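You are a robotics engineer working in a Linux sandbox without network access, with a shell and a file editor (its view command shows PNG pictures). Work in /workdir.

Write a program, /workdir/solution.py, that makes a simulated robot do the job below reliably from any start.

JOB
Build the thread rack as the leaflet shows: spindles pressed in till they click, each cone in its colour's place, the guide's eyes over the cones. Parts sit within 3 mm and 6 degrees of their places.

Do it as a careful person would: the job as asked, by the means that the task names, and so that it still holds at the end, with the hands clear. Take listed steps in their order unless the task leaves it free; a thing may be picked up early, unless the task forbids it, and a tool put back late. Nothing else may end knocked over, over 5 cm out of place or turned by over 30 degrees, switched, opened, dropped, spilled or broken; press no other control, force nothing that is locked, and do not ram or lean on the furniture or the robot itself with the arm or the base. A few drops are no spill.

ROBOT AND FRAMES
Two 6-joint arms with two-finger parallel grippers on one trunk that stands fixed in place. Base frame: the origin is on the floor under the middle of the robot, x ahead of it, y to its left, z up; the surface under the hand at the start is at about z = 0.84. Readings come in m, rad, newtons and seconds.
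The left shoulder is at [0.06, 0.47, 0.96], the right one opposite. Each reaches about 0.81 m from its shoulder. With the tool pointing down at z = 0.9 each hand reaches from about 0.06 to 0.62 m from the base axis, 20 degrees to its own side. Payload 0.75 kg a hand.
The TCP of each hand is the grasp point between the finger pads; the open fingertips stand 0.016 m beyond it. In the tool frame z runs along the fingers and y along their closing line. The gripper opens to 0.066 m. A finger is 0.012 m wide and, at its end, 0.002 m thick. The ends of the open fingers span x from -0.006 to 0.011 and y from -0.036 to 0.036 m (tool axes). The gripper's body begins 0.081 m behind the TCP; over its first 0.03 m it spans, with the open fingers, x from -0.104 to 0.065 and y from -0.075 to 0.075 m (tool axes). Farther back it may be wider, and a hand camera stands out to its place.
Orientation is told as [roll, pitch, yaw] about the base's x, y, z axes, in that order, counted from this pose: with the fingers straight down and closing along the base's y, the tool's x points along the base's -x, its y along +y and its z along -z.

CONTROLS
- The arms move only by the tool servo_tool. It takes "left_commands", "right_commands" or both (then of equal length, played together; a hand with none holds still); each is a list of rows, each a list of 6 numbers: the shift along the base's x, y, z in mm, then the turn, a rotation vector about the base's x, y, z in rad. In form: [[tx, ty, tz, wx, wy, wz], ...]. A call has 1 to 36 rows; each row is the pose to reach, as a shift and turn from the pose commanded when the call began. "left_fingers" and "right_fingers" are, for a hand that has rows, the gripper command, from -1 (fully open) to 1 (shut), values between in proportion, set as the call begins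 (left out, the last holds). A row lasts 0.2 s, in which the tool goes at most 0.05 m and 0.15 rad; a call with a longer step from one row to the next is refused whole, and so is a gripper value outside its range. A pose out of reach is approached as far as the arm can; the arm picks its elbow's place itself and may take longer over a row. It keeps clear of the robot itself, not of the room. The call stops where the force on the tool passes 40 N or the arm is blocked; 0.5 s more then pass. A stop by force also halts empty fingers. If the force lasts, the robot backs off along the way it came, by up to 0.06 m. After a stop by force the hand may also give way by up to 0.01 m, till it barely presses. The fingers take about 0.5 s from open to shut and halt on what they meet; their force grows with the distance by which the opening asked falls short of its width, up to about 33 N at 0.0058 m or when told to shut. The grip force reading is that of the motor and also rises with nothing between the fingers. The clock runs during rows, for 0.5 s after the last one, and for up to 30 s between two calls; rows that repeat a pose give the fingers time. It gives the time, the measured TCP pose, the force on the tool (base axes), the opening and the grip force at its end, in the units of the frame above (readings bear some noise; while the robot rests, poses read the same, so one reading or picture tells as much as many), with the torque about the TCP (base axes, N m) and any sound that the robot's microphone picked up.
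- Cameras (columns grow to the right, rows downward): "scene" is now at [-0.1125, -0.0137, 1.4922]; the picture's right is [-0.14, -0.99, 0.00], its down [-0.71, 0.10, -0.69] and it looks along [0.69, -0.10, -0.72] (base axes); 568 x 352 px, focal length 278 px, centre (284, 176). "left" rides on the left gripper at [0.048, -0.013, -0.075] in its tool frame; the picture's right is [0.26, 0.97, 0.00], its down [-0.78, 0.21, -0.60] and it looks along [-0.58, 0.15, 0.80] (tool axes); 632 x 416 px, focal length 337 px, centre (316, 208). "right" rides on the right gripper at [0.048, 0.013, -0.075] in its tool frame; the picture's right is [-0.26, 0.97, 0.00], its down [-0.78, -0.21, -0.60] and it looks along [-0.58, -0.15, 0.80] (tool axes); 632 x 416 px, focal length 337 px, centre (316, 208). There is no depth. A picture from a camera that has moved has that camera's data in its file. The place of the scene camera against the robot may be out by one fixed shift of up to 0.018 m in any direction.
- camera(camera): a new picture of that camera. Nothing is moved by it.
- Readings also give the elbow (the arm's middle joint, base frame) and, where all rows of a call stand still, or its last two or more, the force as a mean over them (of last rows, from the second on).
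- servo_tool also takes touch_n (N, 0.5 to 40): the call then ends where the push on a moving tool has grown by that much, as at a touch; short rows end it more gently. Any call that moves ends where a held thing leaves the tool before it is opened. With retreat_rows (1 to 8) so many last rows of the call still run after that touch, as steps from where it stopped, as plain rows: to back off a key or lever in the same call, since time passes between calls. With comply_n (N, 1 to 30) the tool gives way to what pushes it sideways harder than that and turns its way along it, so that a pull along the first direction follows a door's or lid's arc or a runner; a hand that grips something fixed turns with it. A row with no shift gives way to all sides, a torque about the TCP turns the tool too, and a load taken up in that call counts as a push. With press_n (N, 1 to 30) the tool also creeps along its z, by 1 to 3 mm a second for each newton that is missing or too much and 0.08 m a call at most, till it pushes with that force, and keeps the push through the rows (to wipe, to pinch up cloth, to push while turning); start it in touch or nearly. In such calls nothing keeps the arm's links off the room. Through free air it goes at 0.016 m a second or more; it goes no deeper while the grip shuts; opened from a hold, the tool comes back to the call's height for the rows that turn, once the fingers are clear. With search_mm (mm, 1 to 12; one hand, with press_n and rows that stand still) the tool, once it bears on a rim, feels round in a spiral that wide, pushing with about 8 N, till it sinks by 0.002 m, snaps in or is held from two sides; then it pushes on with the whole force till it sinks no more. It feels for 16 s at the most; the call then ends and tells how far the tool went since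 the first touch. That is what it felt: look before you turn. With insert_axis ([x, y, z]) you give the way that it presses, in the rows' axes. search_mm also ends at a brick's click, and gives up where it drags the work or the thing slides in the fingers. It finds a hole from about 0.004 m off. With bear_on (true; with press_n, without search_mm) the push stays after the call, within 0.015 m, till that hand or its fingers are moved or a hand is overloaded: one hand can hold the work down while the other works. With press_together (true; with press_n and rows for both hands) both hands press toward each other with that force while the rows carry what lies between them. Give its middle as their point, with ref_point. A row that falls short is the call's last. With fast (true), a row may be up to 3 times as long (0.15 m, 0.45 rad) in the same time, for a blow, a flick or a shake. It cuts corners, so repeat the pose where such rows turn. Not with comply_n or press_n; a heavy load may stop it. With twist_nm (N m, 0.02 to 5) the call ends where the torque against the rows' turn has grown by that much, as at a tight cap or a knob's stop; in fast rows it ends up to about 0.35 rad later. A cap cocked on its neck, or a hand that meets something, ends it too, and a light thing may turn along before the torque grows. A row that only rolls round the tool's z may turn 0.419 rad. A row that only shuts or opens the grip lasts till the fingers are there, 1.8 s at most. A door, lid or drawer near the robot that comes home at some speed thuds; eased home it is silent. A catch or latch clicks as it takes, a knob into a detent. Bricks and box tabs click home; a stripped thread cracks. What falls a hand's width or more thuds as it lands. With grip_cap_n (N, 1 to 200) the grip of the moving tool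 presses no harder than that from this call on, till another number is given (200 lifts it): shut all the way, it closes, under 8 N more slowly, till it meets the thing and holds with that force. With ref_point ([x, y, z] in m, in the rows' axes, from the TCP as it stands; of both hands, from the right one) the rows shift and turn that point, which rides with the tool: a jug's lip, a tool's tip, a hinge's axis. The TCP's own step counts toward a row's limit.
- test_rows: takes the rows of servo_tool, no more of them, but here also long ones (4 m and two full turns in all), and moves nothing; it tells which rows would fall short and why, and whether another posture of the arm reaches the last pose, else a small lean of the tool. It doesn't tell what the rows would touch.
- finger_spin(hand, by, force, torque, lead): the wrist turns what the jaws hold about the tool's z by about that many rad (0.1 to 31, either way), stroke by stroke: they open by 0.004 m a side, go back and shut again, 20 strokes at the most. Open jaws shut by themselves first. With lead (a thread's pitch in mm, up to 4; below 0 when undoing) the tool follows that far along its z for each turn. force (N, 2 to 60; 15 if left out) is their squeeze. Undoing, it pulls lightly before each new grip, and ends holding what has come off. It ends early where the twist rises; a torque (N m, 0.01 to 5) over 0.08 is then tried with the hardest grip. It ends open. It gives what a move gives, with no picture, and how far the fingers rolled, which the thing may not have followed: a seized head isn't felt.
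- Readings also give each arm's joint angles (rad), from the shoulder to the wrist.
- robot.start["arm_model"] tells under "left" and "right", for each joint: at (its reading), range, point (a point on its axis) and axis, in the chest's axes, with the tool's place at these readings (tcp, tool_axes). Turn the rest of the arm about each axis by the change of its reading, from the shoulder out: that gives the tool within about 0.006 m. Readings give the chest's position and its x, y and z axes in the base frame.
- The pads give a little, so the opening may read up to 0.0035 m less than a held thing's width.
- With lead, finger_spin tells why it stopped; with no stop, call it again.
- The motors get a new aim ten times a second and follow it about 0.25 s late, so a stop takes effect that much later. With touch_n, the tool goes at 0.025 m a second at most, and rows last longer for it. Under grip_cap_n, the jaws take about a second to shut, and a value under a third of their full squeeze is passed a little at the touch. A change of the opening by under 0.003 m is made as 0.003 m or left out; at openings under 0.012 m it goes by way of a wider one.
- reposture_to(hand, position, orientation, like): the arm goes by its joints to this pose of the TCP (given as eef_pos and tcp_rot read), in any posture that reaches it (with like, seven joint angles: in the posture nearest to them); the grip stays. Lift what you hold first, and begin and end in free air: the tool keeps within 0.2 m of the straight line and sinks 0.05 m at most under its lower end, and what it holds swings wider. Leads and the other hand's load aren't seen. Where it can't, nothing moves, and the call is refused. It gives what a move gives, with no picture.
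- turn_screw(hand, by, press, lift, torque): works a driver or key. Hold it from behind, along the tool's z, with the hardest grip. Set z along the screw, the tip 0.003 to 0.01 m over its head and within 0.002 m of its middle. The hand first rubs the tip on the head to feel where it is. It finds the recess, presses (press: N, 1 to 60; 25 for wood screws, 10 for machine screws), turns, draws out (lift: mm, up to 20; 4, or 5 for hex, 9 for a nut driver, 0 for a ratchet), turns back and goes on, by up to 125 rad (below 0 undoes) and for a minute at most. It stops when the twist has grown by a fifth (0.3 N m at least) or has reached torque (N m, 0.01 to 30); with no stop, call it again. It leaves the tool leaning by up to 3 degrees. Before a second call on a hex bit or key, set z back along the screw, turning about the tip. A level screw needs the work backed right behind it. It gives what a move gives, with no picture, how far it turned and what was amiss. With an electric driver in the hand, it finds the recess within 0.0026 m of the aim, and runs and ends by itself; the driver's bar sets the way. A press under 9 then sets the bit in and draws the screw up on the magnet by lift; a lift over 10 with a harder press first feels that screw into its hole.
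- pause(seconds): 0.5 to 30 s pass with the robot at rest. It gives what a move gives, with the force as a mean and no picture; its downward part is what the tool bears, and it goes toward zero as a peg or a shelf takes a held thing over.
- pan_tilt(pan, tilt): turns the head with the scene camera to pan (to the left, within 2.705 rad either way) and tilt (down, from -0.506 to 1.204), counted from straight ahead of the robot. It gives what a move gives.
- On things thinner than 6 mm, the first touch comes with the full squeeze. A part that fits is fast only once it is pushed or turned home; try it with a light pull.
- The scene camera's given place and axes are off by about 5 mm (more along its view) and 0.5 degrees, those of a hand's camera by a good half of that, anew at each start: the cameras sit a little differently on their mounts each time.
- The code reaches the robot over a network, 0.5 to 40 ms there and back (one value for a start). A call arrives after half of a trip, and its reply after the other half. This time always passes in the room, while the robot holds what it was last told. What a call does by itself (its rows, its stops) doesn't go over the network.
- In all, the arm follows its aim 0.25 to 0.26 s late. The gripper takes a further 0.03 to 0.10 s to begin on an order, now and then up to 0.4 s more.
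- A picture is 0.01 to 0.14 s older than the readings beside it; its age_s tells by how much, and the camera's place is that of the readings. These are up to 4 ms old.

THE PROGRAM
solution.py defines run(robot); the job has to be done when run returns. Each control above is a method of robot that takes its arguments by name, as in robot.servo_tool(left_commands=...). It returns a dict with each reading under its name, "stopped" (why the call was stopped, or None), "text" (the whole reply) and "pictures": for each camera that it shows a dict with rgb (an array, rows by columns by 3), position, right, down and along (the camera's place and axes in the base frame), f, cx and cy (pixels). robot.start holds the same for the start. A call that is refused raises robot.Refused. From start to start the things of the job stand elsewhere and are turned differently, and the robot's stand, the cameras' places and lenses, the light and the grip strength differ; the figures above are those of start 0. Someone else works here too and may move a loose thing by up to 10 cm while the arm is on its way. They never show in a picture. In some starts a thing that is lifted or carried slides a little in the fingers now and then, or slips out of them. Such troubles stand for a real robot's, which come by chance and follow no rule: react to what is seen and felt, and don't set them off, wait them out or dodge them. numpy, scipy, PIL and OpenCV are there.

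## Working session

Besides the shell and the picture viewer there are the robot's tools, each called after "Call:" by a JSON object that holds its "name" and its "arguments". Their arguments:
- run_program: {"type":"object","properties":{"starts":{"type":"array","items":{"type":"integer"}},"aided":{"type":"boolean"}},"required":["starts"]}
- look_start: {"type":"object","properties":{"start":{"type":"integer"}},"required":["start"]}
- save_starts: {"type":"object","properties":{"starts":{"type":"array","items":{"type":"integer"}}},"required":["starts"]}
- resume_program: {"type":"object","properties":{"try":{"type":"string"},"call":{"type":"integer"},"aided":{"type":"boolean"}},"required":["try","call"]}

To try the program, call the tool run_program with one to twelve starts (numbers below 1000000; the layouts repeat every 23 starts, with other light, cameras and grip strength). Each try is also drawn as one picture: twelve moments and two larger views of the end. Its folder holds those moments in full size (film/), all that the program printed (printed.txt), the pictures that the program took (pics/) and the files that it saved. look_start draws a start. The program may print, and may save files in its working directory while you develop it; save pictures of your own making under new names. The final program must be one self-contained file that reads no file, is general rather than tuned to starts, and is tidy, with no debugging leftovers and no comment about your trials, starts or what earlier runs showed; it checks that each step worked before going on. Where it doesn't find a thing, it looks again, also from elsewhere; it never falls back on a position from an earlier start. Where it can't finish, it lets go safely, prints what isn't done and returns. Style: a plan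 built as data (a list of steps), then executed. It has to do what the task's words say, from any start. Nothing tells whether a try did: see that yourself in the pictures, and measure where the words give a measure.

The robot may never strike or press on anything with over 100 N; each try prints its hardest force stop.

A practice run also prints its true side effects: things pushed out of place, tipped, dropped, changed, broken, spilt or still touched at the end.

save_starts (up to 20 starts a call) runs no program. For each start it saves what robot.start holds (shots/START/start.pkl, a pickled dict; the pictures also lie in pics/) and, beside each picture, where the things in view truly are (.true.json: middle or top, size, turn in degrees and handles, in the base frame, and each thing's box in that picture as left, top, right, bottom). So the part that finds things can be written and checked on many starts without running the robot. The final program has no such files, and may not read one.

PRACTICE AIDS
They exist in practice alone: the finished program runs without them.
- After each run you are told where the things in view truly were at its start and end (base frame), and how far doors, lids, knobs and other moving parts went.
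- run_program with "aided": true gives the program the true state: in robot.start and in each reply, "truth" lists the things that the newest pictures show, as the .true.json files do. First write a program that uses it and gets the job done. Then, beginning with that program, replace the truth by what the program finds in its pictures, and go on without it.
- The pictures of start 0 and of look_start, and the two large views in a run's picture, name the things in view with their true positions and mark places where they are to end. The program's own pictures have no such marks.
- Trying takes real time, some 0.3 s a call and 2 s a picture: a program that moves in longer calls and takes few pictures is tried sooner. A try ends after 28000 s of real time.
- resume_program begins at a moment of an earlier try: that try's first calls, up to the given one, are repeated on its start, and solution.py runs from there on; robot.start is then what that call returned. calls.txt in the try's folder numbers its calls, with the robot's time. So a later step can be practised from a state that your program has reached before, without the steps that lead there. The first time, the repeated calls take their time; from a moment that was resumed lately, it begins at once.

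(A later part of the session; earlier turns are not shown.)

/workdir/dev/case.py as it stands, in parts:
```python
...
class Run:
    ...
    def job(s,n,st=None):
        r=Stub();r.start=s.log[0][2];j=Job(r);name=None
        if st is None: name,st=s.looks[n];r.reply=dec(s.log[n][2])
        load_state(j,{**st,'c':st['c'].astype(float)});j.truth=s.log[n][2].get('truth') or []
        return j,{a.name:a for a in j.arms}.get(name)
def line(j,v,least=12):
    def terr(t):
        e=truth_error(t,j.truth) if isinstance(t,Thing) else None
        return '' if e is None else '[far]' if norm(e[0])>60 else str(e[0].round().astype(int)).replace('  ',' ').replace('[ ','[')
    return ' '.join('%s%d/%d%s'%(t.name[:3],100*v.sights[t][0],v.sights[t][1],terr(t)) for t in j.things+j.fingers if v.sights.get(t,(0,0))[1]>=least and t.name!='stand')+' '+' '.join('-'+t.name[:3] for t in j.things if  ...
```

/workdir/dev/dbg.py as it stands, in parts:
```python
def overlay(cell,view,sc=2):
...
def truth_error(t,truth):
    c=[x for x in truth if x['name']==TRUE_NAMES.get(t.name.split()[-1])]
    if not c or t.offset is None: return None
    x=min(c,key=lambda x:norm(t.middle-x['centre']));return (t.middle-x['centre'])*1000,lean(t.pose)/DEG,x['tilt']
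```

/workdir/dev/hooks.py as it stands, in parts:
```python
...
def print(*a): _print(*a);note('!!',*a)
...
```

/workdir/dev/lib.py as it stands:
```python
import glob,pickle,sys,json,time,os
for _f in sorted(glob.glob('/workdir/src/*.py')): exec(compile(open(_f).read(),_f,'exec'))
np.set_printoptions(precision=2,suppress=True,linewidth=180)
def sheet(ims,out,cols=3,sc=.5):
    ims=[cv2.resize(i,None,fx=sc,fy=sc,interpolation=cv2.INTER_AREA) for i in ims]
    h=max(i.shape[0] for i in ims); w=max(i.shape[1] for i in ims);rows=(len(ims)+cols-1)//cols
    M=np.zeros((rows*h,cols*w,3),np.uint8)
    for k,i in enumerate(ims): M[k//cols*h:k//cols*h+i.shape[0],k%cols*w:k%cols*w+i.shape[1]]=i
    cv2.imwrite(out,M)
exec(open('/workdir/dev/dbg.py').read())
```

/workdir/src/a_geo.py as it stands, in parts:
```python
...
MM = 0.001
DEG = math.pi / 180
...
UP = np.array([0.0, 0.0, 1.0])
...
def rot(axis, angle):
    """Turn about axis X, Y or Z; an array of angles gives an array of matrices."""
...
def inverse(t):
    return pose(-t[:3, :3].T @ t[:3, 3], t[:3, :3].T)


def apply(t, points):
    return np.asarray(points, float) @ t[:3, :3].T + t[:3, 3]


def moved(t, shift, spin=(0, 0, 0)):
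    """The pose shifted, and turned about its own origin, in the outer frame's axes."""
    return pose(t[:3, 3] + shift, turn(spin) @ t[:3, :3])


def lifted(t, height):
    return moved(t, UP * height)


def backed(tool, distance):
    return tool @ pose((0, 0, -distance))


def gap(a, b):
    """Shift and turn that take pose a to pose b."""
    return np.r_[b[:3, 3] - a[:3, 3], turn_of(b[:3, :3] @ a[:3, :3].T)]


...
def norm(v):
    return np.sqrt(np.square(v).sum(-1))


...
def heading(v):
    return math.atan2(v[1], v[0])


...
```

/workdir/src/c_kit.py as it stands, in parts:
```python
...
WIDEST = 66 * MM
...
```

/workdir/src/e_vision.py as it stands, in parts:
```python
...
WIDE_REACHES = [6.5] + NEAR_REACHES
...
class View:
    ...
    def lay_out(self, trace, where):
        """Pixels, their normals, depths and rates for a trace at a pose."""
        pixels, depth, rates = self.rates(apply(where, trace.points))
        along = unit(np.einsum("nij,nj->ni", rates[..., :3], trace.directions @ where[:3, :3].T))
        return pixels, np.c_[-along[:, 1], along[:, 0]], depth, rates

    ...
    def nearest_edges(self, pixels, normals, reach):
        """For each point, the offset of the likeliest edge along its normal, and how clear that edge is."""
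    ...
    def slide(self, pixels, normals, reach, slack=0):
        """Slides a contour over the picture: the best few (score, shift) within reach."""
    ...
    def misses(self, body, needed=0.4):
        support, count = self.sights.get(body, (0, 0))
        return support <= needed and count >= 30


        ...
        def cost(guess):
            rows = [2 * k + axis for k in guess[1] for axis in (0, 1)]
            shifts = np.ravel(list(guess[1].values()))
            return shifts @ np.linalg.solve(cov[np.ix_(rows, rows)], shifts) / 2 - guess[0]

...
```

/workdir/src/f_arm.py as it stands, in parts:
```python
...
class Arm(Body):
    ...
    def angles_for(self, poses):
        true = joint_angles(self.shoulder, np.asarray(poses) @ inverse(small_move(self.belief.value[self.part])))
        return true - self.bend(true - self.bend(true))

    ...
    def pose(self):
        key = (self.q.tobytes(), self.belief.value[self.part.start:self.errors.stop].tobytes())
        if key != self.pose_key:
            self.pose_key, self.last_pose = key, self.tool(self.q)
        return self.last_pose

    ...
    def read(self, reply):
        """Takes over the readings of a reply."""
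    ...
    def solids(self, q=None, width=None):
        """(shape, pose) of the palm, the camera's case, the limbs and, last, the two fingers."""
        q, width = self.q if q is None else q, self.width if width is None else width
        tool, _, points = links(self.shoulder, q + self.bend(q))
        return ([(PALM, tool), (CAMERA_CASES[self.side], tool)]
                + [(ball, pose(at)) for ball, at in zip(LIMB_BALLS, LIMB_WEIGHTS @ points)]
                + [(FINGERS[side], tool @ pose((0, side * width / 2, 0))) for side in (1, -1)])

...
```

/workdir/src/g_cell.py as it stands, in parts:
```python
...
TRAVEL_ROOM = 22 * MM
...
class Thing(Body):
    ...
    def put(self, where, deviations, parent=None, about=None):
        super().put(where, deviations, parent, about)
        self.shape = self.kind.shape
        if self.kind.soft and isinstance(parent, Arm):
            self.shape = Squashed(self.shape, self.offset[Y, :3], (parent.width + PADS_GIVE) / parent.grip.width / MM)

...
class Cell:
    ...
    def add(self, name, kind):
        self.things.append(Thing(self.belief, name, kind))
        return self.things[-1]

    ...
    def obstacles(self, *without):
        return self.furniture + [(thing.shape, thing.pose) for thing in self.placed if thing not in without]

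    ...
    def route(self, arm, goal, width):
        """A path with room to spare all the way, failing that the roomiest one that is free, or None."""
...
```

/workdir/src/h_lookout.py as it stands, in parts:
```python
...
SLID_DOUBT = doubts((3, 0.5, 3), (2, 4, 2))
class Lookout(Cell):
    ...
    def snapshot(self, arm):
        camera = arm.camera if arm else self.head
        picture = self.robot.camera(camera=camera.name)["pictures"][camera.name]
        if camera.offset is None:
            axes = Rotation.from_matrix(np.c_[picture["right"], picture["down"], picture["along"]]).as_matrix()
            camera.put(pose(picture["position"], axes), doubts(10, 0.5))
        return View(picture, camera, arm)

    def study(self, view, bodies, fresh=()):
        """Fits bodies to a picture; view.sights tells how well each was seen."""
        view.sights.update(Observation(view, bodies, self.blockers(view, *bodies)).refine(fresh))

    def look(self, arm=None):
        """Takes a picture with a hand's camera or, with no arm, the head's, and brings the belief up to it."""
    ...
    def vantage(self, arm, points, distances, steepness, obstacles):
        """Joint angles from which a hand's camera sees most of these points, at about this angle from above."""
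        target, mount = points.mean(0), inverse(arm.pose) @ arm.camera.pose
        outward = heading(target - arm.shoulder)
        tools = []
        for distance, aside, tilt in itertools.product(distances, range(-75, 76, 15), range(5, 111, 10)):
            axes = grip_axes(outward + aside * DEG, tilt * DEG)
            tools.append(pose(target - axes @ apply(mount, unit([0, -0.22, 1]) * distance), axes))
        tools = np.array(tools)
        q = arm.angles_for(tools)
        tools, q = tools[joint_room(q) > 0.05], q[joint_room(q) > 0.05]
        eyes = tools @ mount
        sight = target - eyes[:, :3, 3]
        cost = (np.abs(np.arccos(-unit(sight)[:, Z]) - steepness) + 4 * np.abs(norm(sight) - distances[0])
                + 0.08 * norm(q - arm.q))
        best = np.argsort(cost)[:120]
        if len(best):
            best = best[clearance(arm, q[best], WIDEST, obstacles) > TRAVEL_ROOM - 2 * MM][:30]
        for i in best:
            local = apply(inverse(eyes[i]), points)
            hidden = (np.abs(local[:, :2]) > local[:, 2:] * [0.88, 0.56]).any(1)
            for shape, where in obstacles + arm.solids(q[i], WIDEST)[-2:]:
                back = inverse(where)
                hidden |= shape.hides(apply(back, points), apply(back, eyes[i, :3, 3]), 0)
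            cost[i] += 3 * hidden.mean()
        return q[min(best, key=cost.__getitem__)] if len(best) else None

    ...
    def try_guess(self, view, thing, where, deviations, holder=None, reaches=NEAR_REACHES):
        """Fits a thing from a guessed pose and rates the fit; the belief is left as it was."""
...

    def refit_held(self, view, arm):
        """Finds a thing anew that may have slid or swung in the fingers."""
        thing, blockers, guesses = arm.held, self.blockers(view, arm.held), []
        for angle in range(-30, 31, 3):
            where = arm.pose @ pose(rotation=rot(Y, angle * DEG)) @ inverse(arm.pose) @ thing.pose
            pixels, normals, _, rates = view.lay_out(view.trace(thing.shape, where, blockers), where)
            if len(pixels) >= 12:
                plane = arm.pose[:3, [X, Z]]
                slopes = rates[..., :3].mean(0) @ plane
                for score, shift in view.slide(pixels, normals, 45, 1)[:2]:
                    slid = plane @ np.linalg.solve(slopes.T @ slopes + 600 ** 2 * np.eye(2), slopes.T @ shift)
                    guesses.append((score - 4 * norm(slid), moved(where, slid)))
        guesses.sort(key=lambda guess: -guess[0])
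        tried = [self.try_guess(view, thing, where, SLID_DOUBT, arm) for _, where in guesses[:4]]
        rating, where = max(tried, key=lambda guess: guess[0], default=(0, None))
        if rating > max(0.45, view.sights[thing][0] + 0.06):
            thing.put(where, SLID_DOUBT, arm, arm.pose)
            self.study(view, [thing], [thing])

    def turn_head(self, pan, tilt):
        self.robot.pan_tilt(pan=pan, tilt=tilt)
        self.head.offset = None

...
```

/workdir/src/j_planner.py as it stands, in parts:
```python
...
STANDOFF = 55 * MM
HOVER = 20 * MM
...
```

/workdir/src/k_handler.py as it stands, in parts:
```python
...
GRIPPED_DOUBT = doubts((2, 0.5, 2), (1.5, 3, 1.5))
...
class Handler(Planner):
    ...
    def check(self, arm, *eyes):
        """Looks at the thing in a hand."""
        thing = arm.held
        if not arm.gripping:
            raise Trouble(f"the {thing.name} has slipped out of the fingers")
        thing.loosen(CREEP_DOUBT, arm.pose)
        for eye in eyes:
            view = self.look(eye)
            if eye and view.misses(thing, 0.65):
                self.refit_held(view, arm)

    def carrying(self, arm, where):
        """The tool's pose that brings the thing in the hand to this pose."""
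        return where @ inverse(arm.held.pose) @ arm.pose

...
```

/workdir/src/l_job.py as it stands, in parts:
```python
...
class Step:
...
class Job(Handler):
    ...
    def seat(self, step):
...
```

View /workdir/runs/031_start56/film.png

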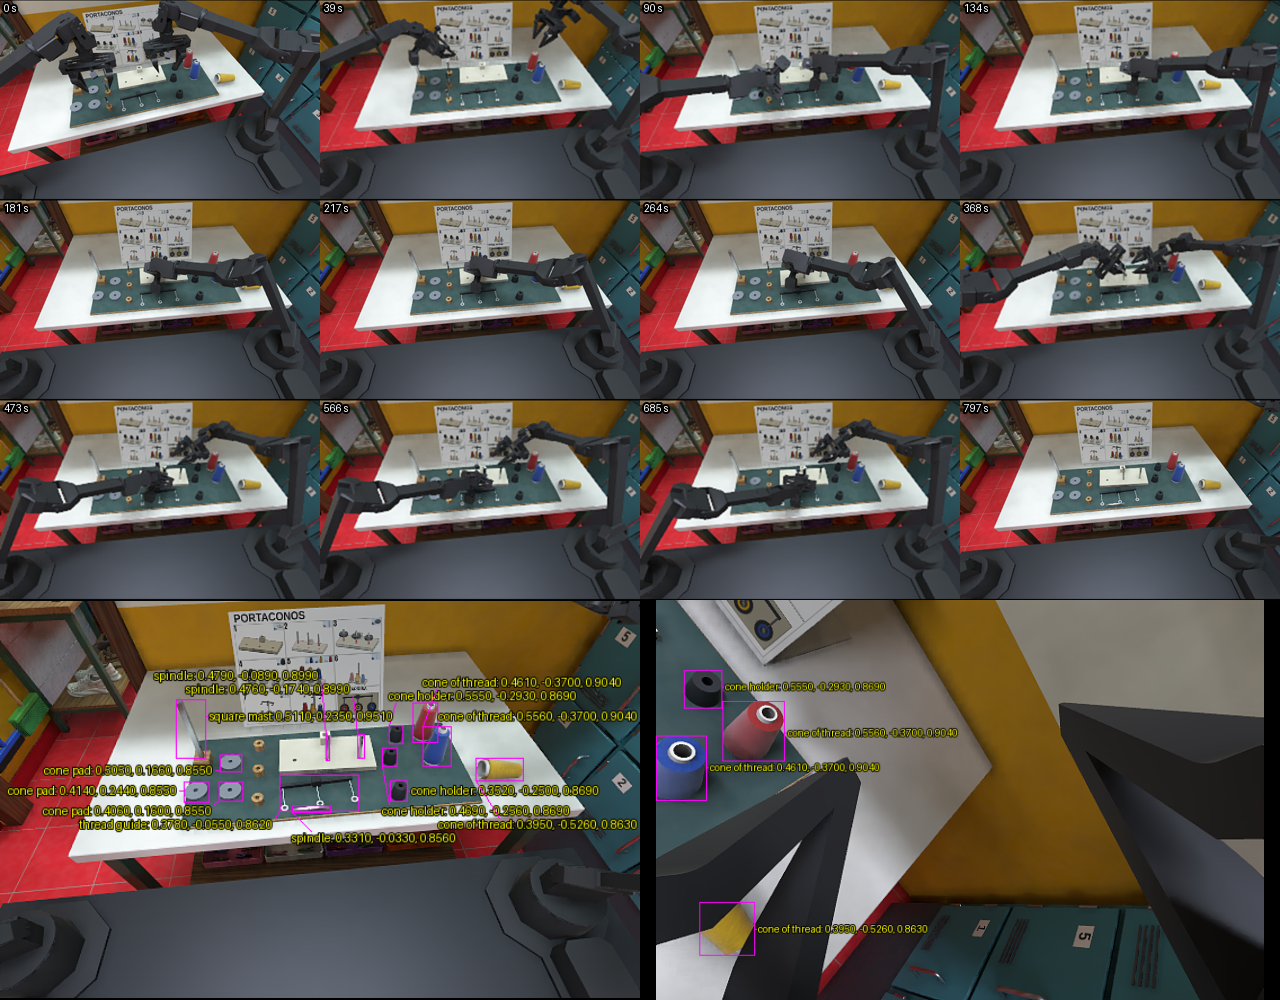

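```bash
cd /workdir/dev; export OMP_NUM_THREADS=1 OPENBLAS_NUM_THREADS=1; cat > /tmp/d.py <<'E'
exec(open('/workdir/dev/case.py').read())
R=Run('031_start56');ims=[]
_t=Lookout.try_guess
def t(s,v,th,w,d,*a,**k):
    r=_t(s,v,th,w,d,*a,**k);print('  try',gap(th.pose,w)[:3]*1000,gap(th.pose,w)[3:]/DEG,'->%.2f'%r[0],gap(th.pose,r[1])[:3]*1000);return r
Lookout.try_guess=t
for n in (83,85):
    j,arm=R.job(n);v=j.look(arm);print(line(j,v));j.refit_held(v,arm);print(line(j,v),truth_error(arm.held,j.truth));ims.append(overlay(j,v))
    t=arm.held;print('true pose',j.try_guess(v,t,lifted(t.pose,-.012),SLID_DOUBT,arm)[0])
sheet(ims,'/tmp/m.png',2,.7)
E
python3 /tmp/d.py
```

```text
boa91/19 bas93/49[-4 1 0] pad77/27[-4 1 0] pad83/140[-5 1 1] pad83/62[-4 1 0] spi43/105[-4 1 12] fin29/50 fin98/57 
  try [ 0.15  0.13 -0.94] [-0. -0. -0.] ->0.49 [-0.08 -0.06 -1.74]
  try [2.87 2.4  2.72] [ 1.94 -2.29 -0.01] ->0.32 [1.15 1.39 2.39]
  try [-1.08 -0.91  0.81] [-1.94  2.29  0.01] ->0.26 [-0.5  -0.44  0.49]
  try [-5.36 -4.52 -1.55] [-3.87  4.58  0.02] ->0.28 [-4.39 -4.   -1.4 ]
boa91/19 bas93/49[-4 1 0] pad77/27[-4 1 0] pad83/140[-5 1 1] pad83/62[-4 1 0] spi43/105[-4 1 12] fin29/50 fin98/57  (array([-4.17,  0.52, 11.95]), 1.4181263162031215, 0)
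  try [  0.   0. -12.] [0. 0. 0.] ->0.50 [ -0.13  -0.03 -12.41]
true pose 0.4974769373560566
boa89/14 bas90/175[-4 1 0] spi85/51[-4 1 0] spi49/105[-4 1 13] fin57/50 fin97/57 
  try [-0.88  0.2  -4.54] [ 1.03  2.82 -0.08] ->0.34 [-0.68  0.09 -4.4 ]
  try [ 0.17 -0.09 -0.95] [ 0. -0. -0.] ->0.57 [-0.12  0.07 -1.97]
  try [ 0.09 -0.07 -1.46] [ 1.03  2.82 -0.08] ->0.34 [-0.3   0.16 -1.37]
  try [-2.9   0.95 -3.76] [ 2.05  5.64 -0.15] ->0.33 [-2.38  0.43 -3.75]
boa89/14 bas90/175[-4 1 0] spi85/51[-4 1 0] spi57/106[-3 1 10] fin57/50 fin97/57  (array([-3.33,  1.03, 10.14]), 1.1053288695275092, 2)
  try [  0.   0. -12.] [0. 0. 0.] ->0.60 [ -0.03  -0.03 -11.64]
true pose 0.5997019089254657
```

View /tmp/m.png

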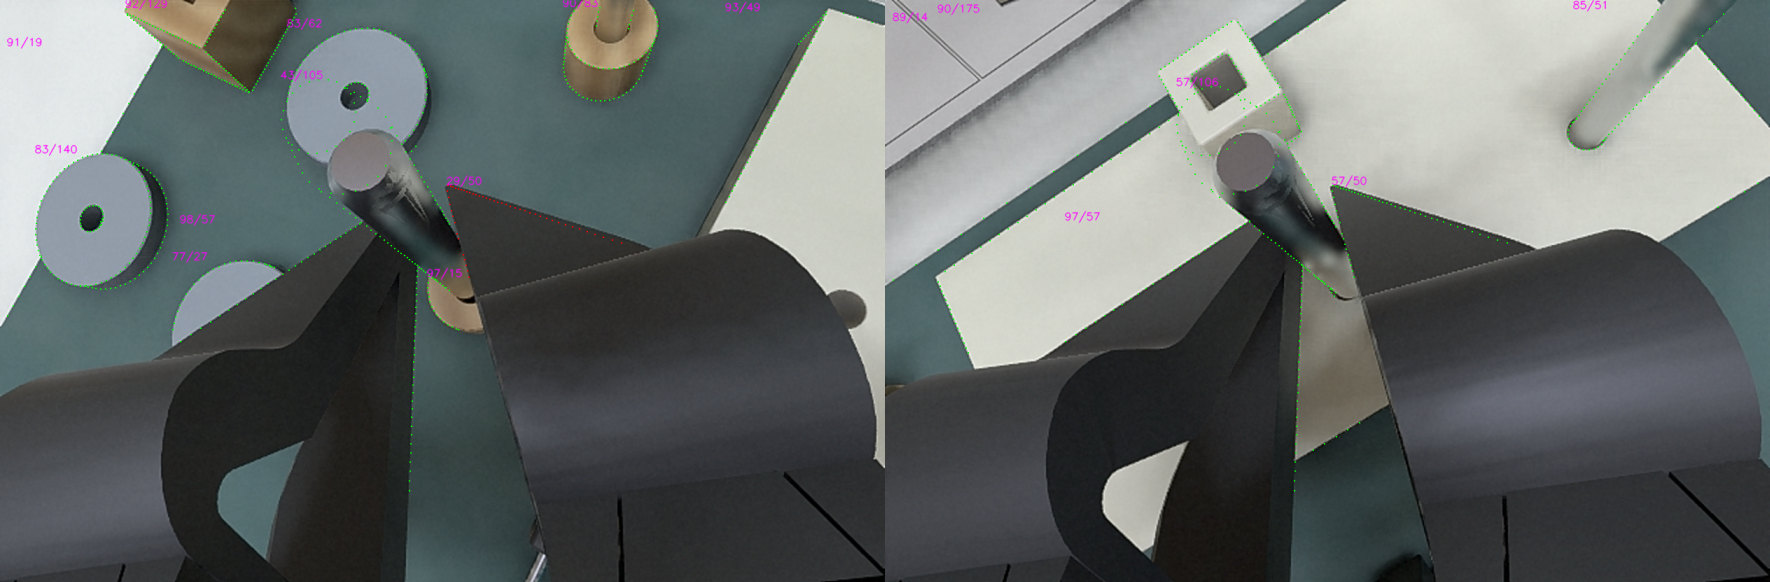

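```bash
cd /workdir/dev; export OMP_NUM_THREADS=1 OPENBLAS_NUM_THREADS=1; cat > /tmp/d.py <<'E'
exec(open('/workdir/dev/case.py').read())
R=Run('031_start56')
j,arm=R.job(85);seat=j.seat(Step('spindle','middle'))
tool=lambda h: j.carrying(arm,moved(seat.pose@pose(rotation=rot(Z,heading(arm.held.pose[:3,0]))),UP*(seat.depth+h)))
poses=[tool(HOVER), tool(-seat.depth), backed(tool(-seat.depth), STANDOFF)]
mouth=lifted(seat.pose, seat.depth)[:3, 3];points=mouth + np.outer([2, 10, 20, 35], UP) * MM
o=arm.partner;print('q',o.q,arm.q)
busy = [solid for q in arm.angles_for(poses) for solid in arm.solids(q, WIDEST)]
_c=clearance
def clearance(*a):
    r=_c(*a);print('clear',np.round(np.percentile(r,[0,50,90,100])*1000,1),len(r));return r
q = j.vantage(o, points, (0.17, 0.21, 0.26, 0.32, 0.4), 62 * DEG, j.obstacles() + busy);print(q)
if q is not None: print(j.route(o,q,WIDEST) is not None)
E
python3 /tmp/d.py | tail; grep -c noWatch <(../ov.py 030 031) ; ../ov.py 031_start | grep -v '^##' | grep -E 'moved|\[|\{|search|clear' | grep -v 'rack is built' | cut -c1-200
```

```text
q [ 0.3  -0.5   1.64  0.6   1.    0.89] [ 0.96  0.71  1.14 -0.83  1.19 -1.55]
clear [-87.2 -37.4 -12.2  16.7] 120
None
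8
  368 pad left +81/16 L35/5 set_do clear_ L35/5 watch rf.78
  567 red cone +54/13 R60/62?moved search R60/62 watch
  291 pad middle +86/18 L30/5 set_do L30/5?moved L30/5 watch rf.63 rf.73
  629 yellow cone +87/22 R50/62 {#557  stopped in row 9 (right hand): the held thing left the tool; the commanded pose is now th} [the right arm was stopped: stopped in row 9 (right hand): the held th
  925 mast socket +251/43 L90/170 rf.64 watch rf.67 rf.72 rf.64 rf.64 rf.67 rf.64 [the mast or its place has moved] recove rf.12 set_do L90/170?moved R70/90*?moved L70/185*?moved L95/185 watch rf.79
  269 pad middle +63/14 L25/5?moved L50/5*?moved L50/5* watch
  319 pad right +178/31 L5/5 watch [the pad or its place has moved] recove {#224  stopped in row 23 (left hand): the held thing left the tool; the commanded pose is now th} [the left arm was stopped: 
  382 pad middle +63/13 search L40/5 watch
  481 pad left +99/28 search L20/5?moved search L35/5?moved search L35/5?moved search L20/5?moved search L20/5?moved search L20/5?moved search L20/5?moved search L35/5 rf.76 watch
  end R55/54 rf.43 noWatch rf.58 rf.57 rf.56 rf.54 rf.56 rf.49 rf.44 rf.54 rf.48 rf.72 [the spindle or its place has moved] recove noWatch rf.59 rf.74 [the spindle or its place has moved] recove {#224
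  320 pad middle +88/18 L45/5?moved L45/5 set_do L40/5 watch rf.87
```

```bash
cd /workdir/dev; export OMP_NUM_THREADS=1 OPENBLAS_NUM_THREADS=1; cat > /tmp/d.py <<'E'
exec(open('/workdir/dev/case.py').read())
for s in (41,50,59,47,65,37,43):
    R=Run('031_start%d'%s);ms=sorted(R.marks);a=ms[-2]-3;out=[];base=None
    for n,(nm,k,r) in enumerate(R.log):
        T={x['name']:x for x in r.get('truth') or []}
        if nm=='camera' and 'thread rack base' in T: base=np.array(T['thread rack base']['centre'])
        if n>=a and nm=='camera' and 'square mast' in T:
            m=T['square mast'];out.append('%d%s:%s'%(n,k['camera'][0],((m['centre']-base)*1000-[42,0,96]).round(1)[:2].astype(int)))
    j,_=R.job(ms[-1],R.marks[ms[-1]][1])
    print(s,*out,'| belief: mast',(apply(inverse(j.base.pose),j.mast.middle)*1000-[42,0,118]).round(1),'guide',(apply(inverse(j.base.pose),j.guide.pose[:3,3])*1000-[42,0,198.5]).round(1))
print(m)
E
python3 /tmp/d.py; grep -A100 'mast socket' ../runs/031_start41/detail.txt | tail -32 | cut -c1-150
```

```text
41 678l:[0 0] 679r:[0 0] 680s:[0 0] 687r:[0 0] 689r:[0 0] 698r:[0 0] 703r:[0 0] 704l:[0 0] 708l:[0 0] 717r:[0 0] 718l:[0 0] 726l:[-2  0] 727r:[-2  0] | belief: mast [-2.4 -0.2  1.1] guide [-4.3 -0.2  2.1]
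50 825r:[0 0] 826l:[0 0] 827s:[0 0] 830r:[0 0] 832r:[0 0] 842r:[0 0] 844r:[0 0] 847l:[0 0] 849l:[0 0] 858l:[0 0] 862l:[0 0] 863r:[0 0] 867r:[0 0] 876l:[0 0] 877r:[0 0] 885r:[-3  0] 886l:[-3  0] | belief: mast [-2.6 -0.2  1. ] guide [-5.1  0.2  2. ]
59 688l:[0 0] 689r:[0 0] 690s:[0 0] 697r:[0 0] 699r:[0 0] 708r:[0 0] 712r:[0 0] 713l:[0 0] 717l:[0 0] 726r:[0 0] 727l:[0 0] 735l:[-2  0] 736r:[-2  0] | belief: mast [-2.1  0.1  1.2] guide [-3.5 -0.2  2.3]
47 924r:[-1  0] 925l:[-1  0] 926s:[-1  0] 929r:[-1  0] 931r:[-1  0] 942r:[-1  0] 948r:[-1  0] 949l:[-1  0] 953l:[-1  0] 965r:[-1  0] 966l:[-1  0] 974l:[-1 -3] 975r:[-1 -3] | belief: mast [-0.8 -3.3  1.1] guide [-0.9 -6.2  2. ]
65 744l:[0 0] 745r:[0 0] 746s:[0 0] 753r:[0 0] 755r:[0 0] 767r:[0 0] 771r:[0 0] 772l:[0 0] 776l:[0 0] 785r:[0 0] 786l:[0 0] 794l:[0 0] 795r:[0 0] | belief: mast [-0.2 -0.4  0.4] guide [-0.5 -0.   2.1]
37 744l:[-1  0] 745r:[-1  0] 746s:[-1  0] 748r:[-1  0] 750r:[-1  0] 760r:[-1  0] 762r:[-1  0] 770r:[-1  0] 774l:[-1  0] 776l:[-1  0] 784l:[-1  0] 786l:[-1  0] 788r:[-1  0] 790r:[-1  0] 800r:[-1  0] 804r:[-1  0] 805l:[-1  0] 809l:[-1  0] 818r:[-1  0] 819l:[0 0] 827l:[-1  0] 828r:[-1  0] | belief: mast [-0.5 -0.2  0.5] guide [-0.8 -0.2  2.3]
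43 767l:[0 0] 768r:[0 0] 769s:[0 0] 771r:[0 0] 773r:[0 0] 782r:[0 0] 784r:[0 0] 792r:[0 0] 796l:[0 0] 798l:[0 0] 809l:[0 0] 811l:[0 0] 813r:[0 0] 815r:[0 0] 823r:[0 0] 827r:[0 0] 828l:[0 0] 832l:[0 0] 841r:[0 0] 842l:[0 0] 850l:[0 0] 851r:[0 0] | belief: mast [-0.1 -0.2  0.3] guide [-0.1 -0.5  2.1]
{'name': 'square mast', 'centre': [0.617, -0.04, 0.969], 'size': [0.012, 0.012, 0.2], 'yaw': 90.0, 'tilt': 0, 'foot_top_z': [0.869, 1.069]}
      step r z 880.0 miss [ 0.3  0.4 -1.8] F [-0.7 -0.8 -4.6] w 21.2
      step r z 885.0 miss [-0.1  1.4 -0.2] F [-0.5 -1.1 -5.6] w 21.2
#698 look right 2.1s bas74/142[2 3 0] red79/50[1 3 0] yel94/13[2 3 0] pad88/51[1 2 3] pad80/71[1 3 1] gui76/198[1 2 0] fin62/77 fin90/65 
  > plan_legs #698 0.0s guide R51/13(0.9)
  > watch #702 15.4s left
#703 look right 3.1s bas76/91[2 3 0] red89/47[1 3 0] yel85/146[2 3 0] pad63/59[1 3 1] gui79/198[2 2 0] mas83/77[2 3 0] fin57/76 fin88/65 
#704 look left 4.8s boa91/95 bas77/228[1 3 0] red91/231[1 3 0] yel91/189[1 3 0] blu90/167[2 3 0] pad92/50[2 3 1] pad73/18[1 3 1] pad88/36[2 3 0] gui77
      step r z 1108.5 miss [ 1.5 -0.5  1.4] F [-8.2 -8.5 -5.7] w 21.2
      step r z 1104.5 miss [1.2 0.1 1.6] F [-8.4 -8.9 -5.8] w 21.2
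      step r z 1100.5 miss [ 0.8  0.3 -0.7] F [-3.6 -3.  -1.8] w 21.2
#708 look left 2.0s boa90/90 bas79/229[1 3 0] red91/229[1 3 0] yel91/197[1 3 0] blu88/124[2 3 0] pad91/50[2 3 1] pad70/18[1 3 1] pad90/34[2 3 0] gui77
      step r z 1098.6 miss [-0.2  0.2  2. ] F [0.5 0.7 1.6] w 21.2
      step r z 1096.7 miss [-0.3 -0.2  3.4] F [6.4 7.4 1.4] w 21.2
      step r z 1094.8 miss [-0.  -0.1  2. ] F [10.7  9.7  2.7] w 21.2
      step r z 1092.2 miss [ 0.6  1.1 -3.2] F [6.1 7.5 0.7] w 21.2
      step r z 1089.6 miss [ 0.2  0.4 -5.1] F [10.3 11.9  4.9] w 21.2
      step r z 1086.9 miss [ 0.   0.5 -3.6] F [ 9.9 11.4  3.8] w 21.2
      step r z 1084.3 miss [-0.2  0.1  0.2] F [10.1 12.   3.9] w 21.2
      step r z 1081.6 miss [-0.3  0.1  0.2] F [ 9.7 11.1  3. ] w 21.2
#717 look right 1.7s bas74/85[1 3 0] red92/37[1 3 0] yel89/139[1 3 0] pad67/18[2 3 1] pad61/52[1 3 1] gui78/205[2 2 0] mas80/53[2 3 0] fin56/70 fin86/
#718 look left 12.4s boa92/96 bas79/232[1 3 0] red91/232[1 3 0] yel91/195[1 3 0] blu89/142[2 3 0] pad94/49[2 3 1] pad72/15[1 3 1] pad89/35[2 3 0] gui7
  > enter #718 78.0s rel [0.7 0.4 8.9] tilt [-0.1 -0.4  0. ] sd [0.2 0.2 0.2]
      step r z 1077.5 miss [ 0.2  0.6 -0.3] F [10.1 10.7  3.2] w 21.2
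      step r z 1073.4 miss [-0.   0.1 -1.6] F [8.3 9.9 2.9] w 21.2
  > push #721 5.9s 6 [-2.1 -0.4  1.6] F [-2.2 -2.6  2.8] 
  > push #722 7.7s 10 [-2.2 -1.   1.6] F [1.1 0.2 8.4] 
  > push #723 7.3s 4 [-2.3 -1.4  1.7] F [-3.3 -3.3  0.3] 
#726 look left 4.7s boa94/99 bas83/219[1 3 0] red91/232[1 3 0] yel85/173[2 3 0] blu88/138[2 3 0] pad90/50[2 3 1] pad74/16[1 3 1] pad94/35[2 3 0] gui75
#727 look right 5.1s boa93/30 bas88/178[1 3 0] red91/96[1 3 0] yel81/186[2 3 0] pad89/36[1 2 -1] gui78/333[3 3 0] mas83/80[1 3 1] fin92/78 fin93/78 
== call 727 t=1157 guide socket [0.2 0.1 1.1]
!! The thread rack is built.
!! calls 730 pics 165 t 1171.4 real 2910
```

```bash
cd /workdir; for s in 47 50 59 65 37 43 38 46 49 57; do echo $s $(awk '/mast socket/{c=1} c' runs/031_start$s/detail.txt | grep -E 'push|enter' | sed -E 's/.*(enter|push) #[0-9]+ [0-9.]+s//; s/F \[.*//; s/tilt.*//' | tr -s ' '); done; awk '/blue cone right/{c=1} c' runs/031_start47/detail.txt | sed -E 's/(red|yel|blu|hol|pad|gui|boa|spi)[0-9]+\/[0-9]+(\[[-0-9 ]*\])? //g' | cut -c1-150 | head -150 | grep -v 'step.*miss' | head -60
```

```text
47 rel [-0.2 0.8 7.3] 6 [-1.9 -0.2 1.9] 10 [-2. 0.2 1.8] 4 [-2.3 0.6 2. ]
50 rel [-0.4 0.3 9.9] 6 [-0.3 0.1 1.7] 10 [-0.3 0. 1.6] 4 [-0.3 0.1 1.8]
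59 rel [ 0.6 0.3 10.2] 6 [-2.9 -3.1 1.5] 10 [-2.9 -1.6 1.3] 4 [-2.8 -0.6 1.3]
65 rel [ 0.7 -0.6 7.9] 6 [-0.4 1.6 1.3] 10 [-1.3 0.9 1.2] 4 [-1.1 1.3 1.4]
37 rel [0.1 0.3 4.8] 6 [ 0. -2.7 1.6] 10 [ 0. -2.4 1.7] 4 [ 0.1 -1.7 1.8]
43 rel [-0.2 0.3 5.6] 6 [ 0.2 -1.8 1.2] 10 [ 0.2 -1.7 1.2] 4 [ 0.2 -2. 1.3]
38 rel [ 0.5 -0.8 9.2] 6 [-2.2 0.6 1.9] 10 [-2.8 -1.3 2.3] 4 [-2.7 -0.3 2.2]
46 rel [ 0.5 -0.5 11.5] 6 [-1.1 0.8 1.3] 10 [-1.7 0.4 1.7] 4 [-1.6 0.8 1.7]
49 rel [-0. 0.2 7.9] 6 [0.3 0.6 1.1] 10 [-0. -1.1 1.1] 4 [-0. -0.8 1.3]
57 rel [1. 0.4 7. ] 6 [-0.8 -4.4 1.4] 10 [-0.8 -3.9 1.3] 4 [-0.9 -3.3 1.4]
== call 674 t=1310 blue cone right [-0.4 -0.1 -0.1]
#675 look head 2.0s bas95/34[-1 1 0] mas91/108[0 2 0] 
  > plan_legs #675 0.2s mast L90/170(5.1)
#680 look left 2.3s bas83/191[0 1 0] mas82/181[0 2 0] fin89/78 fin69/78 
#682 look left 2.2s bas84/150[0 1 0] mas80/189[0 2 0] fin92/78 fin73/78 fin74/18 
  > grasp #687 34.2s True mast w 10.9 F 33
#692 look left 2.2s bas82/43[0 1 0] mas64/152[0 2 30] fin89/64 fin48/77 fin36/26 
  > refit_held #692 0.3s 0.64
  > plan_legs #692 0.0s mast L91/170(3.4)
  > watch #697 20.3s right
#698 look left 1.5s mas55/154[1 2 31] fin93/65 fin51/75 
  > refit_held #698 0.4s 0.67
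#699 look right 11.7s bas82/360[0 1 0] mas86/81[1 2 39] fin95/74 fin97/76 
#705 look right 3.0s bas81/357[0 1 0] mas86/97[1 2 39] fin95/74 fin97/76 
#716 look left 1.5s mas60/134[3 1 39] fin93/65 fin51/78 
  > refit_held #716 0.4s 0.72
#719 look right 2.6s bas82/353[0 1 0] mas87/92[1 2 40] fin96/74 fin96/76 
#730 look left 1.3s mas68/116[1 0 40] fin92/65 fin50/78 
#733 look right 2.6s bas80/353[0 1 0] mas87/94[0 1 39] fin95/74 fin97/76 
#744 look left 1.1s mas64/106[1 1 37] fin91/65 fin51/76 
  > refit_held #744 0.2s 0.64
#746 look right 2.6s bas82/347[0 2 0] mas87/95[0 1 37] fin95/74 fin96/76 
#757 look left 1.1s mas64/105[1 1 35] fin92/65 fin49/73 
  > refit_held #757 0.2s 0.64
#760 look right 2.8s bas86/335[0 2 0] mas85/96[0 2 35] fin96/74 fin96/76 
#771 look left 1.1s mas60/101[1 1 34] fin94/65 fin47/72 
  > refit_held #771 0.3s 0.67
#774 look right 2.6s bas89/319[0 2 0] mas89/98[1 0 33] fin96/74 fin95/76 
#787 look left 1.1s mas66/119[0 0 32] fin95/65 fin48/71 
#790 look right 2.4s bas85/323[0 2 0] mas86/96[0 1 32] fin95/74 fin94/76 
#802 look left 1.0s mas64/116[1 1 30] fin94/65 fin50/70 
  > refit_held #802 0.2s 0.64
#805 look right 2.5s bas88/312[0 2 0] mas92/100[1 1 30] fin94/74 fin96/76 
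#817 look left 1.1s mas65/112[0 1 29] fin94/65 fin48/72 
#820 look right 2.5s bas87/318[0 2 0] mas91/102[0 1 30] fin94/74 fin94/76 
```

```bash
cd /workdir && python3 - <<'E'
p='src/h_lookout.py';s=open(p).read()
old=s[s.index("    def refit_held("):s.index("    def turn_head(")]
new='''    def swung_poses(self, view, arm):
        """(score, pose) for the thing in a hand, swung about the line on which the fingers close."""
        thing, blockers, plane = arm.held, self.blockers(view, arm.held), arm.pose[:3, [X, Z]]
        for angle in range(-30, 31, 3):
            where = arm.pose @ pose(rotation=rot(Y, angle * DEG)) @ inverse(arm.pose) @ thing.pose
            pixels, normals, _, rates = view.lay_out(view.trace(thing.shape, where, blockers), where)
            if len(pixels) >= 12:
                slopes = rates[..., :3].mean(0) @ plane
                for score, shift in view.slide(pixels, normals, 45, 1)[:2]:
                    slid = plane @ np.linalg.solve(slopes.T @ slopes + 600 ** 2 * np.eye(2), slopes.T @ shift)
                    yield score - 4 * norm(slid), moved(where, slid)

    def sunk_poses(self, view, arm):
        """(score, pose) for the thing in a hand, slid along its own axis."""
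        thing, blockers = arm.held, self.blockers(view, arm.held)
        poses, scores = [thing.pose @ pose(UP * height) for height in np.arange(-45, 30, 1.0) * MM], []
        for where in poses:
            pixels, normals, _, _ = view.lay_out(view.trace(thing.shape, where, blockers), where)
            offsets, clear = view.nearest_edges(pixels, normals, 3) if len(pixels) else (0, 0)
            scores.append(np.sum(clear * np.exp(-0.5 * (offsets / 2.5) ** 2) - 0.4))
        return [(scores[i], poses[i]) for i in np.flatnonzero(scores == ndimage.maximum_filter1d(scores, 5))]

    def refit_held(self, view, arm):
        """Finds a thing anew that may have swung or slid in the fingers."""
        def evidence(where):
            trace = view.trace(thing.shape, where, self.blockers(view, thing))
            return (view.support(trace, where) - 0.4) * min(len(trace.points), 150)

        thing = arm.held
        for poses, needed in ((self.swung_poses, 0.65), (self.sunk_poses, 0.9)):
            if view.misses(thing, needed):
                guesses = sorted(poses(view, arm), key=lambda guess: -guess[0])[:4]
                tried = [self.try_guess(view, thing, where, SLID_DOUBT, arm, WIDE_REACHES) for _, where in guesses]
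                support, where = max(tried, key=lambda fit: evidence(fit[1]), default=(0, None))
                if support > max(0.45, view.sights[thing][0] + 0.03) and evidence(where) > evidence(thing.pose) + 6:
                    thing.put(where, SLID_DOUBT, arm, arm.pose)
                    self.study(view, [thing], [thing])

'''
s=s.replace(old,new)
old=s[s.index("        best = np.argsort(cost)[:120]"):s.index("        for i in best:\n            local")]
new='''        best = []
        for batch in np.array_split(np.argsort(cost), 4):
            if len(best) < 20 and len(batch):
                room = clearance(arm, q[batch], WIDEST, obstacles)
                cost[batch] += 100 * np.maximum(TRAVEL_ROOM - 2 * MM - room, 0)
                best = sorted([*best, *batch[room > 12 * MM]], key=cost.__getitem__)[:30]
'''
s=s.replace(old,new)
s=s.replace("return q[min(best, key=cost.__getitem__)] if len(best) else None","return q[min(best, key=cost.__getitem__)] if best else None")
open(p,'w').write(s)
p='src/k_handler.py';s=open(p).read()
s=s.replace("""            if eye and view.misses(thing, 0.65):
                self.refit_held(view, arm)""","""            if eye:
                self.refit_held(view, arm)""")
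open(p,'w').write(s)
E
cd dev; export OMP_NUM_THREADS=1 OPENBLAS_NUM_THREADS=1; python3 /tmp/d.py >/dev/null 2>&1; cat > v12.py <<'E'
exec(open('/workdir/dev/case.py').read())
# v12.py run:n,n | run:all : refit of held things; SH=mm adds a false slide to the belief
rng=np.random.default_rng(0);SH=float(os.environ.get('SH',0));res={}
for a in sys.argv[1:]:
    k,ns=a.split(':');R=Run(k if '_' in k else '031_start'+k);seen=set()
    for n in (sorted(R.looks) if ns=='all' else map(int,ns.split(','))):
        if n>=len(R.log): continue
        name,st=R.looks[n]
        if not name or not any(x[3] is not None for x in st['a']): continue
        j,eye=R.job(n);arm=[a for a in j.arms if a.held][0];t=arm.held
        if t.parent is not arm or os.environ.get('ONLY',t.name[:3]) not in t.name: continue
        key=(t.name,len(j.done),eye is arm)
        if ns=='all' and key in seen: continue
        seen.add(key)
        b=[x for x in j.truth if 'board' in x['name'] or 'rack base' in x['name']]
        if not b or truth_error(t,j.truth) is None: continue
        sh=((j.board.pose[:3,3] if 'board' in b[0]['name'] else j.base.middle)-b[0]['centre'])*[1,1,0]*1000
        if SH: t.put(lifted(t.pose,SH*MM*rng.uniform(.4,1)*(1 if t.shape.height>.08 else .35)),GRIPPED_DOUBT,arm,arm.pose)
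        v=j.snapshot(eye);j.study(v,j.placed+j.fingers);e0=truth_error(t,j.truth)[0]-sh;s0=v.sights[t];t0=time.time();p0=t.pose
        j.refit_held(v,arm);e1=truth_error(t,j.truth)[0]-sh
        res.setdefault((t.name[-4:],'own' if eye is arm else 'obs'),[]).append((norm(e0),norm(e1),time.time()-t0))
        if ns!='all' or norm(e1)>max(3.5,0 if SH else norm(e0)+1): print(k,n,t.name,'own' if eye is arm else 'obs','%.2f/%d'%s0,e0.round(),'-> %.2f/%d'%v.sights[t],e1.round(),'%.1fs'%(time.time()-t0),flush=True)
for k,r in res.items(): r=np.array(r);print(k,len(r),'before>3.5: %d after>3.5: %d  %.1fs'%((r[:,0]>3.5).sum(),(r[:,1]>3.5).sum(),r[:,2].mean()))
E
python3 v12.py 56:83,85,100,118 47:692,698,699,716
```

```text
56 83 spindle own 0.43/105 [-0. -0. 12.] -> 0.70/98 [0. 0. 0.] 0.8s
56 85 spindle own 0.50/105 [ 0.  0. 13.] -> 0.79/95 [1. 0. 1.] 0.8s
56 100 spindle own 0.57/101 [ 0.  0. 11.] -> 0.77/90 [0. 0. 1.] 0.7s
56 118 spindle own 0.54/103 [-2. -1. 11.] -> 0.74/91 [-2. -1.  0.] 0.8s
47 692 mast own 0.65/152 [ 0.  1. 30.] -> 0.87/126 [ 0.  1. -0.] 1.1s
47 698 mast own 0.56/154 [ 2.  1. 31.] -> 0.84/128 [3. 1. 0.] 1.0s
47 699 mast obs 0.87/81 [ 1.  1. 39.] -> 0.94/107 [ 1. -0. 12.] 0.5s
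47 716 mast own 0.60/134 [ 3. -0. 39.] -> 0.86/109 [ 1. -0. -1.] 0.9s
('ndle', 'own') 4 before>3.5: 4 after>3.5: 0  0.8s
('mast', 'own') 3 before>3.5: 3 after>3.5: 0  1.0s
('mast', 'obs') 1 before>3.5: 1 after>3.5: 1  0.5s
```

```bash
cd /workdir/dev; export OMP_NUM_THREADS=1 OPENBLAS_NUM_THREADS=1; (python3 v12.py 37:all 38:all 41:all 43:all 46:all 49:all 57:all 59:all > /tmp/a.txt 2>&1 &); SH=35 timeout 560 python3 v12.py 37:all 38:all 41:all 65:all 50:all; cat /tmp/a.txt
```

```text
37 45 spindle obs 0.78/8 [ 2. -2. 19.] -> 0.78/8 [ 2. -2. 19.] 0.0s
37 162 spindle obs 0.00/0 [-0.  0. 32.] -> 0.00/0 [-0.  0. 32.] 0.0s
37 346 pad own 0.69/101 [-3. -1.  2.] -> 0.69/101 [-3. -1.  2.] 0.3s
37 547 red cone own 0.35/117 [ 4. -1. 17.] -> 0.35/117 [ 4. -1. 17.] 1.0s
37 697 mast own 0.62/70 [-2. -2. 25.] -> 0.96/73 [-2.  1. 14.] 1.0s
37 701 mast obs 0.73/170 [-0. -0. 21.] -> 0.73/170 [-0. -0. 21.] 0.8s
38 85 spindle obs 0.53/12 [-0. -0. 21.] -> 0.53/12 [-0. -0. 21.] 0.0s
38 134 spindle obs 0.61/7 [-1.  1. 29.] -> 0.61/7 [-1.  1. 29.] 0.0s
38 489 red cone own 0.30/130 [-0.  4. 20.] -> 0.30/130 [-0.  4. 20.] 1.0s
38 547 yellow cone obs 0.32/91 [ 0. -0. 32.] -> 0.65/128 [-1.  6.  3.] 1.2s
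38 590 blue cone own 0.25/95 [ 0.  3. 31.] -> 0.25/95 [ 0.  3. 31.] 0.9s
41 48 spindle obs 0.86/42 [-0.  1. 32.] -> 0.86/42 [-0.  1. 32.] 0.4s
41 140 spindle obs 0.71/12 [ 0.  0. 22.] -> 0.71/12 [ 0.  0. 22.] 0.0s
41 535 yellow cone own 0.32/144 [-2.  2. 22.] -> 0.32/144 [-2.  2. 22.] 1.1s
41 582 blue cone own 0.28/100 [ 1. -4. 35.] -> 0.28/100 [ 1. -4. 35.] 0.9s
41 587 blue cone obs 0.32/91 [ 1. -0. 34.] -> 0.67/151 [-1.  4.  0.] 1.2s
41 630 mast own 0.77/69 [-1. -1. 21.] -> 0.94/79 [ -1.   1. -11.] 0.6s
65 88 spindle obs 0.00/0 [-1.  0. 29.] -> 0.00/0 [-1.  0. 29.] 0.0s
65 133 spindle obs 0.62/10 [ 1. -1. 19.] -> 0.62/10 [ 1. -1. 19.] 0.0s
65 536 red cone own 0.37/183 [ 1. -1. 17.] -> 0.37/183 [ 1. -1. 17.] 2.0s
65 546 red cone obs 0.80/120 [-1.  5.  3.] -> 0.80/120 [-1.  5.  3.] 2.5s
50 77 spindle own 0.59/66 [-0.  0. 14.] -> 0.77/76 [-0.  0.  8.] 1.4s
50 81 spindle obs 0.45/88 [ 1. -1. 26.] -> 0.54/94 [ 2. -4. 26.] 2.6s
50 116 spindle own 0.72/72 [-1.  0. 25.] -> 0.72/72 [-1.  0. 25.] 1.4s
50 120 spindle obs 0.00/0 [-0. -0. 34.] -> 0.00/0 [-0. -0. 34.] 0.0s
50 742 blue cone own 0.36/130 [ 4. -4. 22.] -> 0.36/130 [ 4. -4. 22.] 1.2s
50 842 guide own 0.60/154 [-1. -3.  6.] -> 0.60/154 [-1. -3.  6.] 1.1s
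('ndle', 'own') 15 before>3.5: 15 after>3.5: 2  0.9s
('ndle', 'obs') 14 before>3.5: 14 after>3.5: 10  0.5s
('pad', 'own') 15 before>3.5: 7 after>3.5: 1  0.9s
('pad', 'obs') 15 before>3.5: 0 after>3.5: 0  0.5s
('lder', 'own') 15 before>3.5: 5 after>3.5: 0  1.0s
('lder', 'obs') 15 before>3.5: 0 after>3.5: 0  0.2s
('cone', 'own') 15 before>3.5: 15 after>3.5: 7  1.3s
('cone', 'obs') 15 before>3.5: 6 after>3.5: 3  0.6s
('mast', 'own') 5 before>3.5: 5 after>3.5: 2  0.8s
('mast', 'obs') 5 before>3.5: 5 after>3.5: 1  0.8s
('uide', 'own') 5 before>3.5: 3 after>3.5: 1  1.1s
('uide', 'obs') 5 before>3.5: 0 after>3.5: 0  1.2s
```

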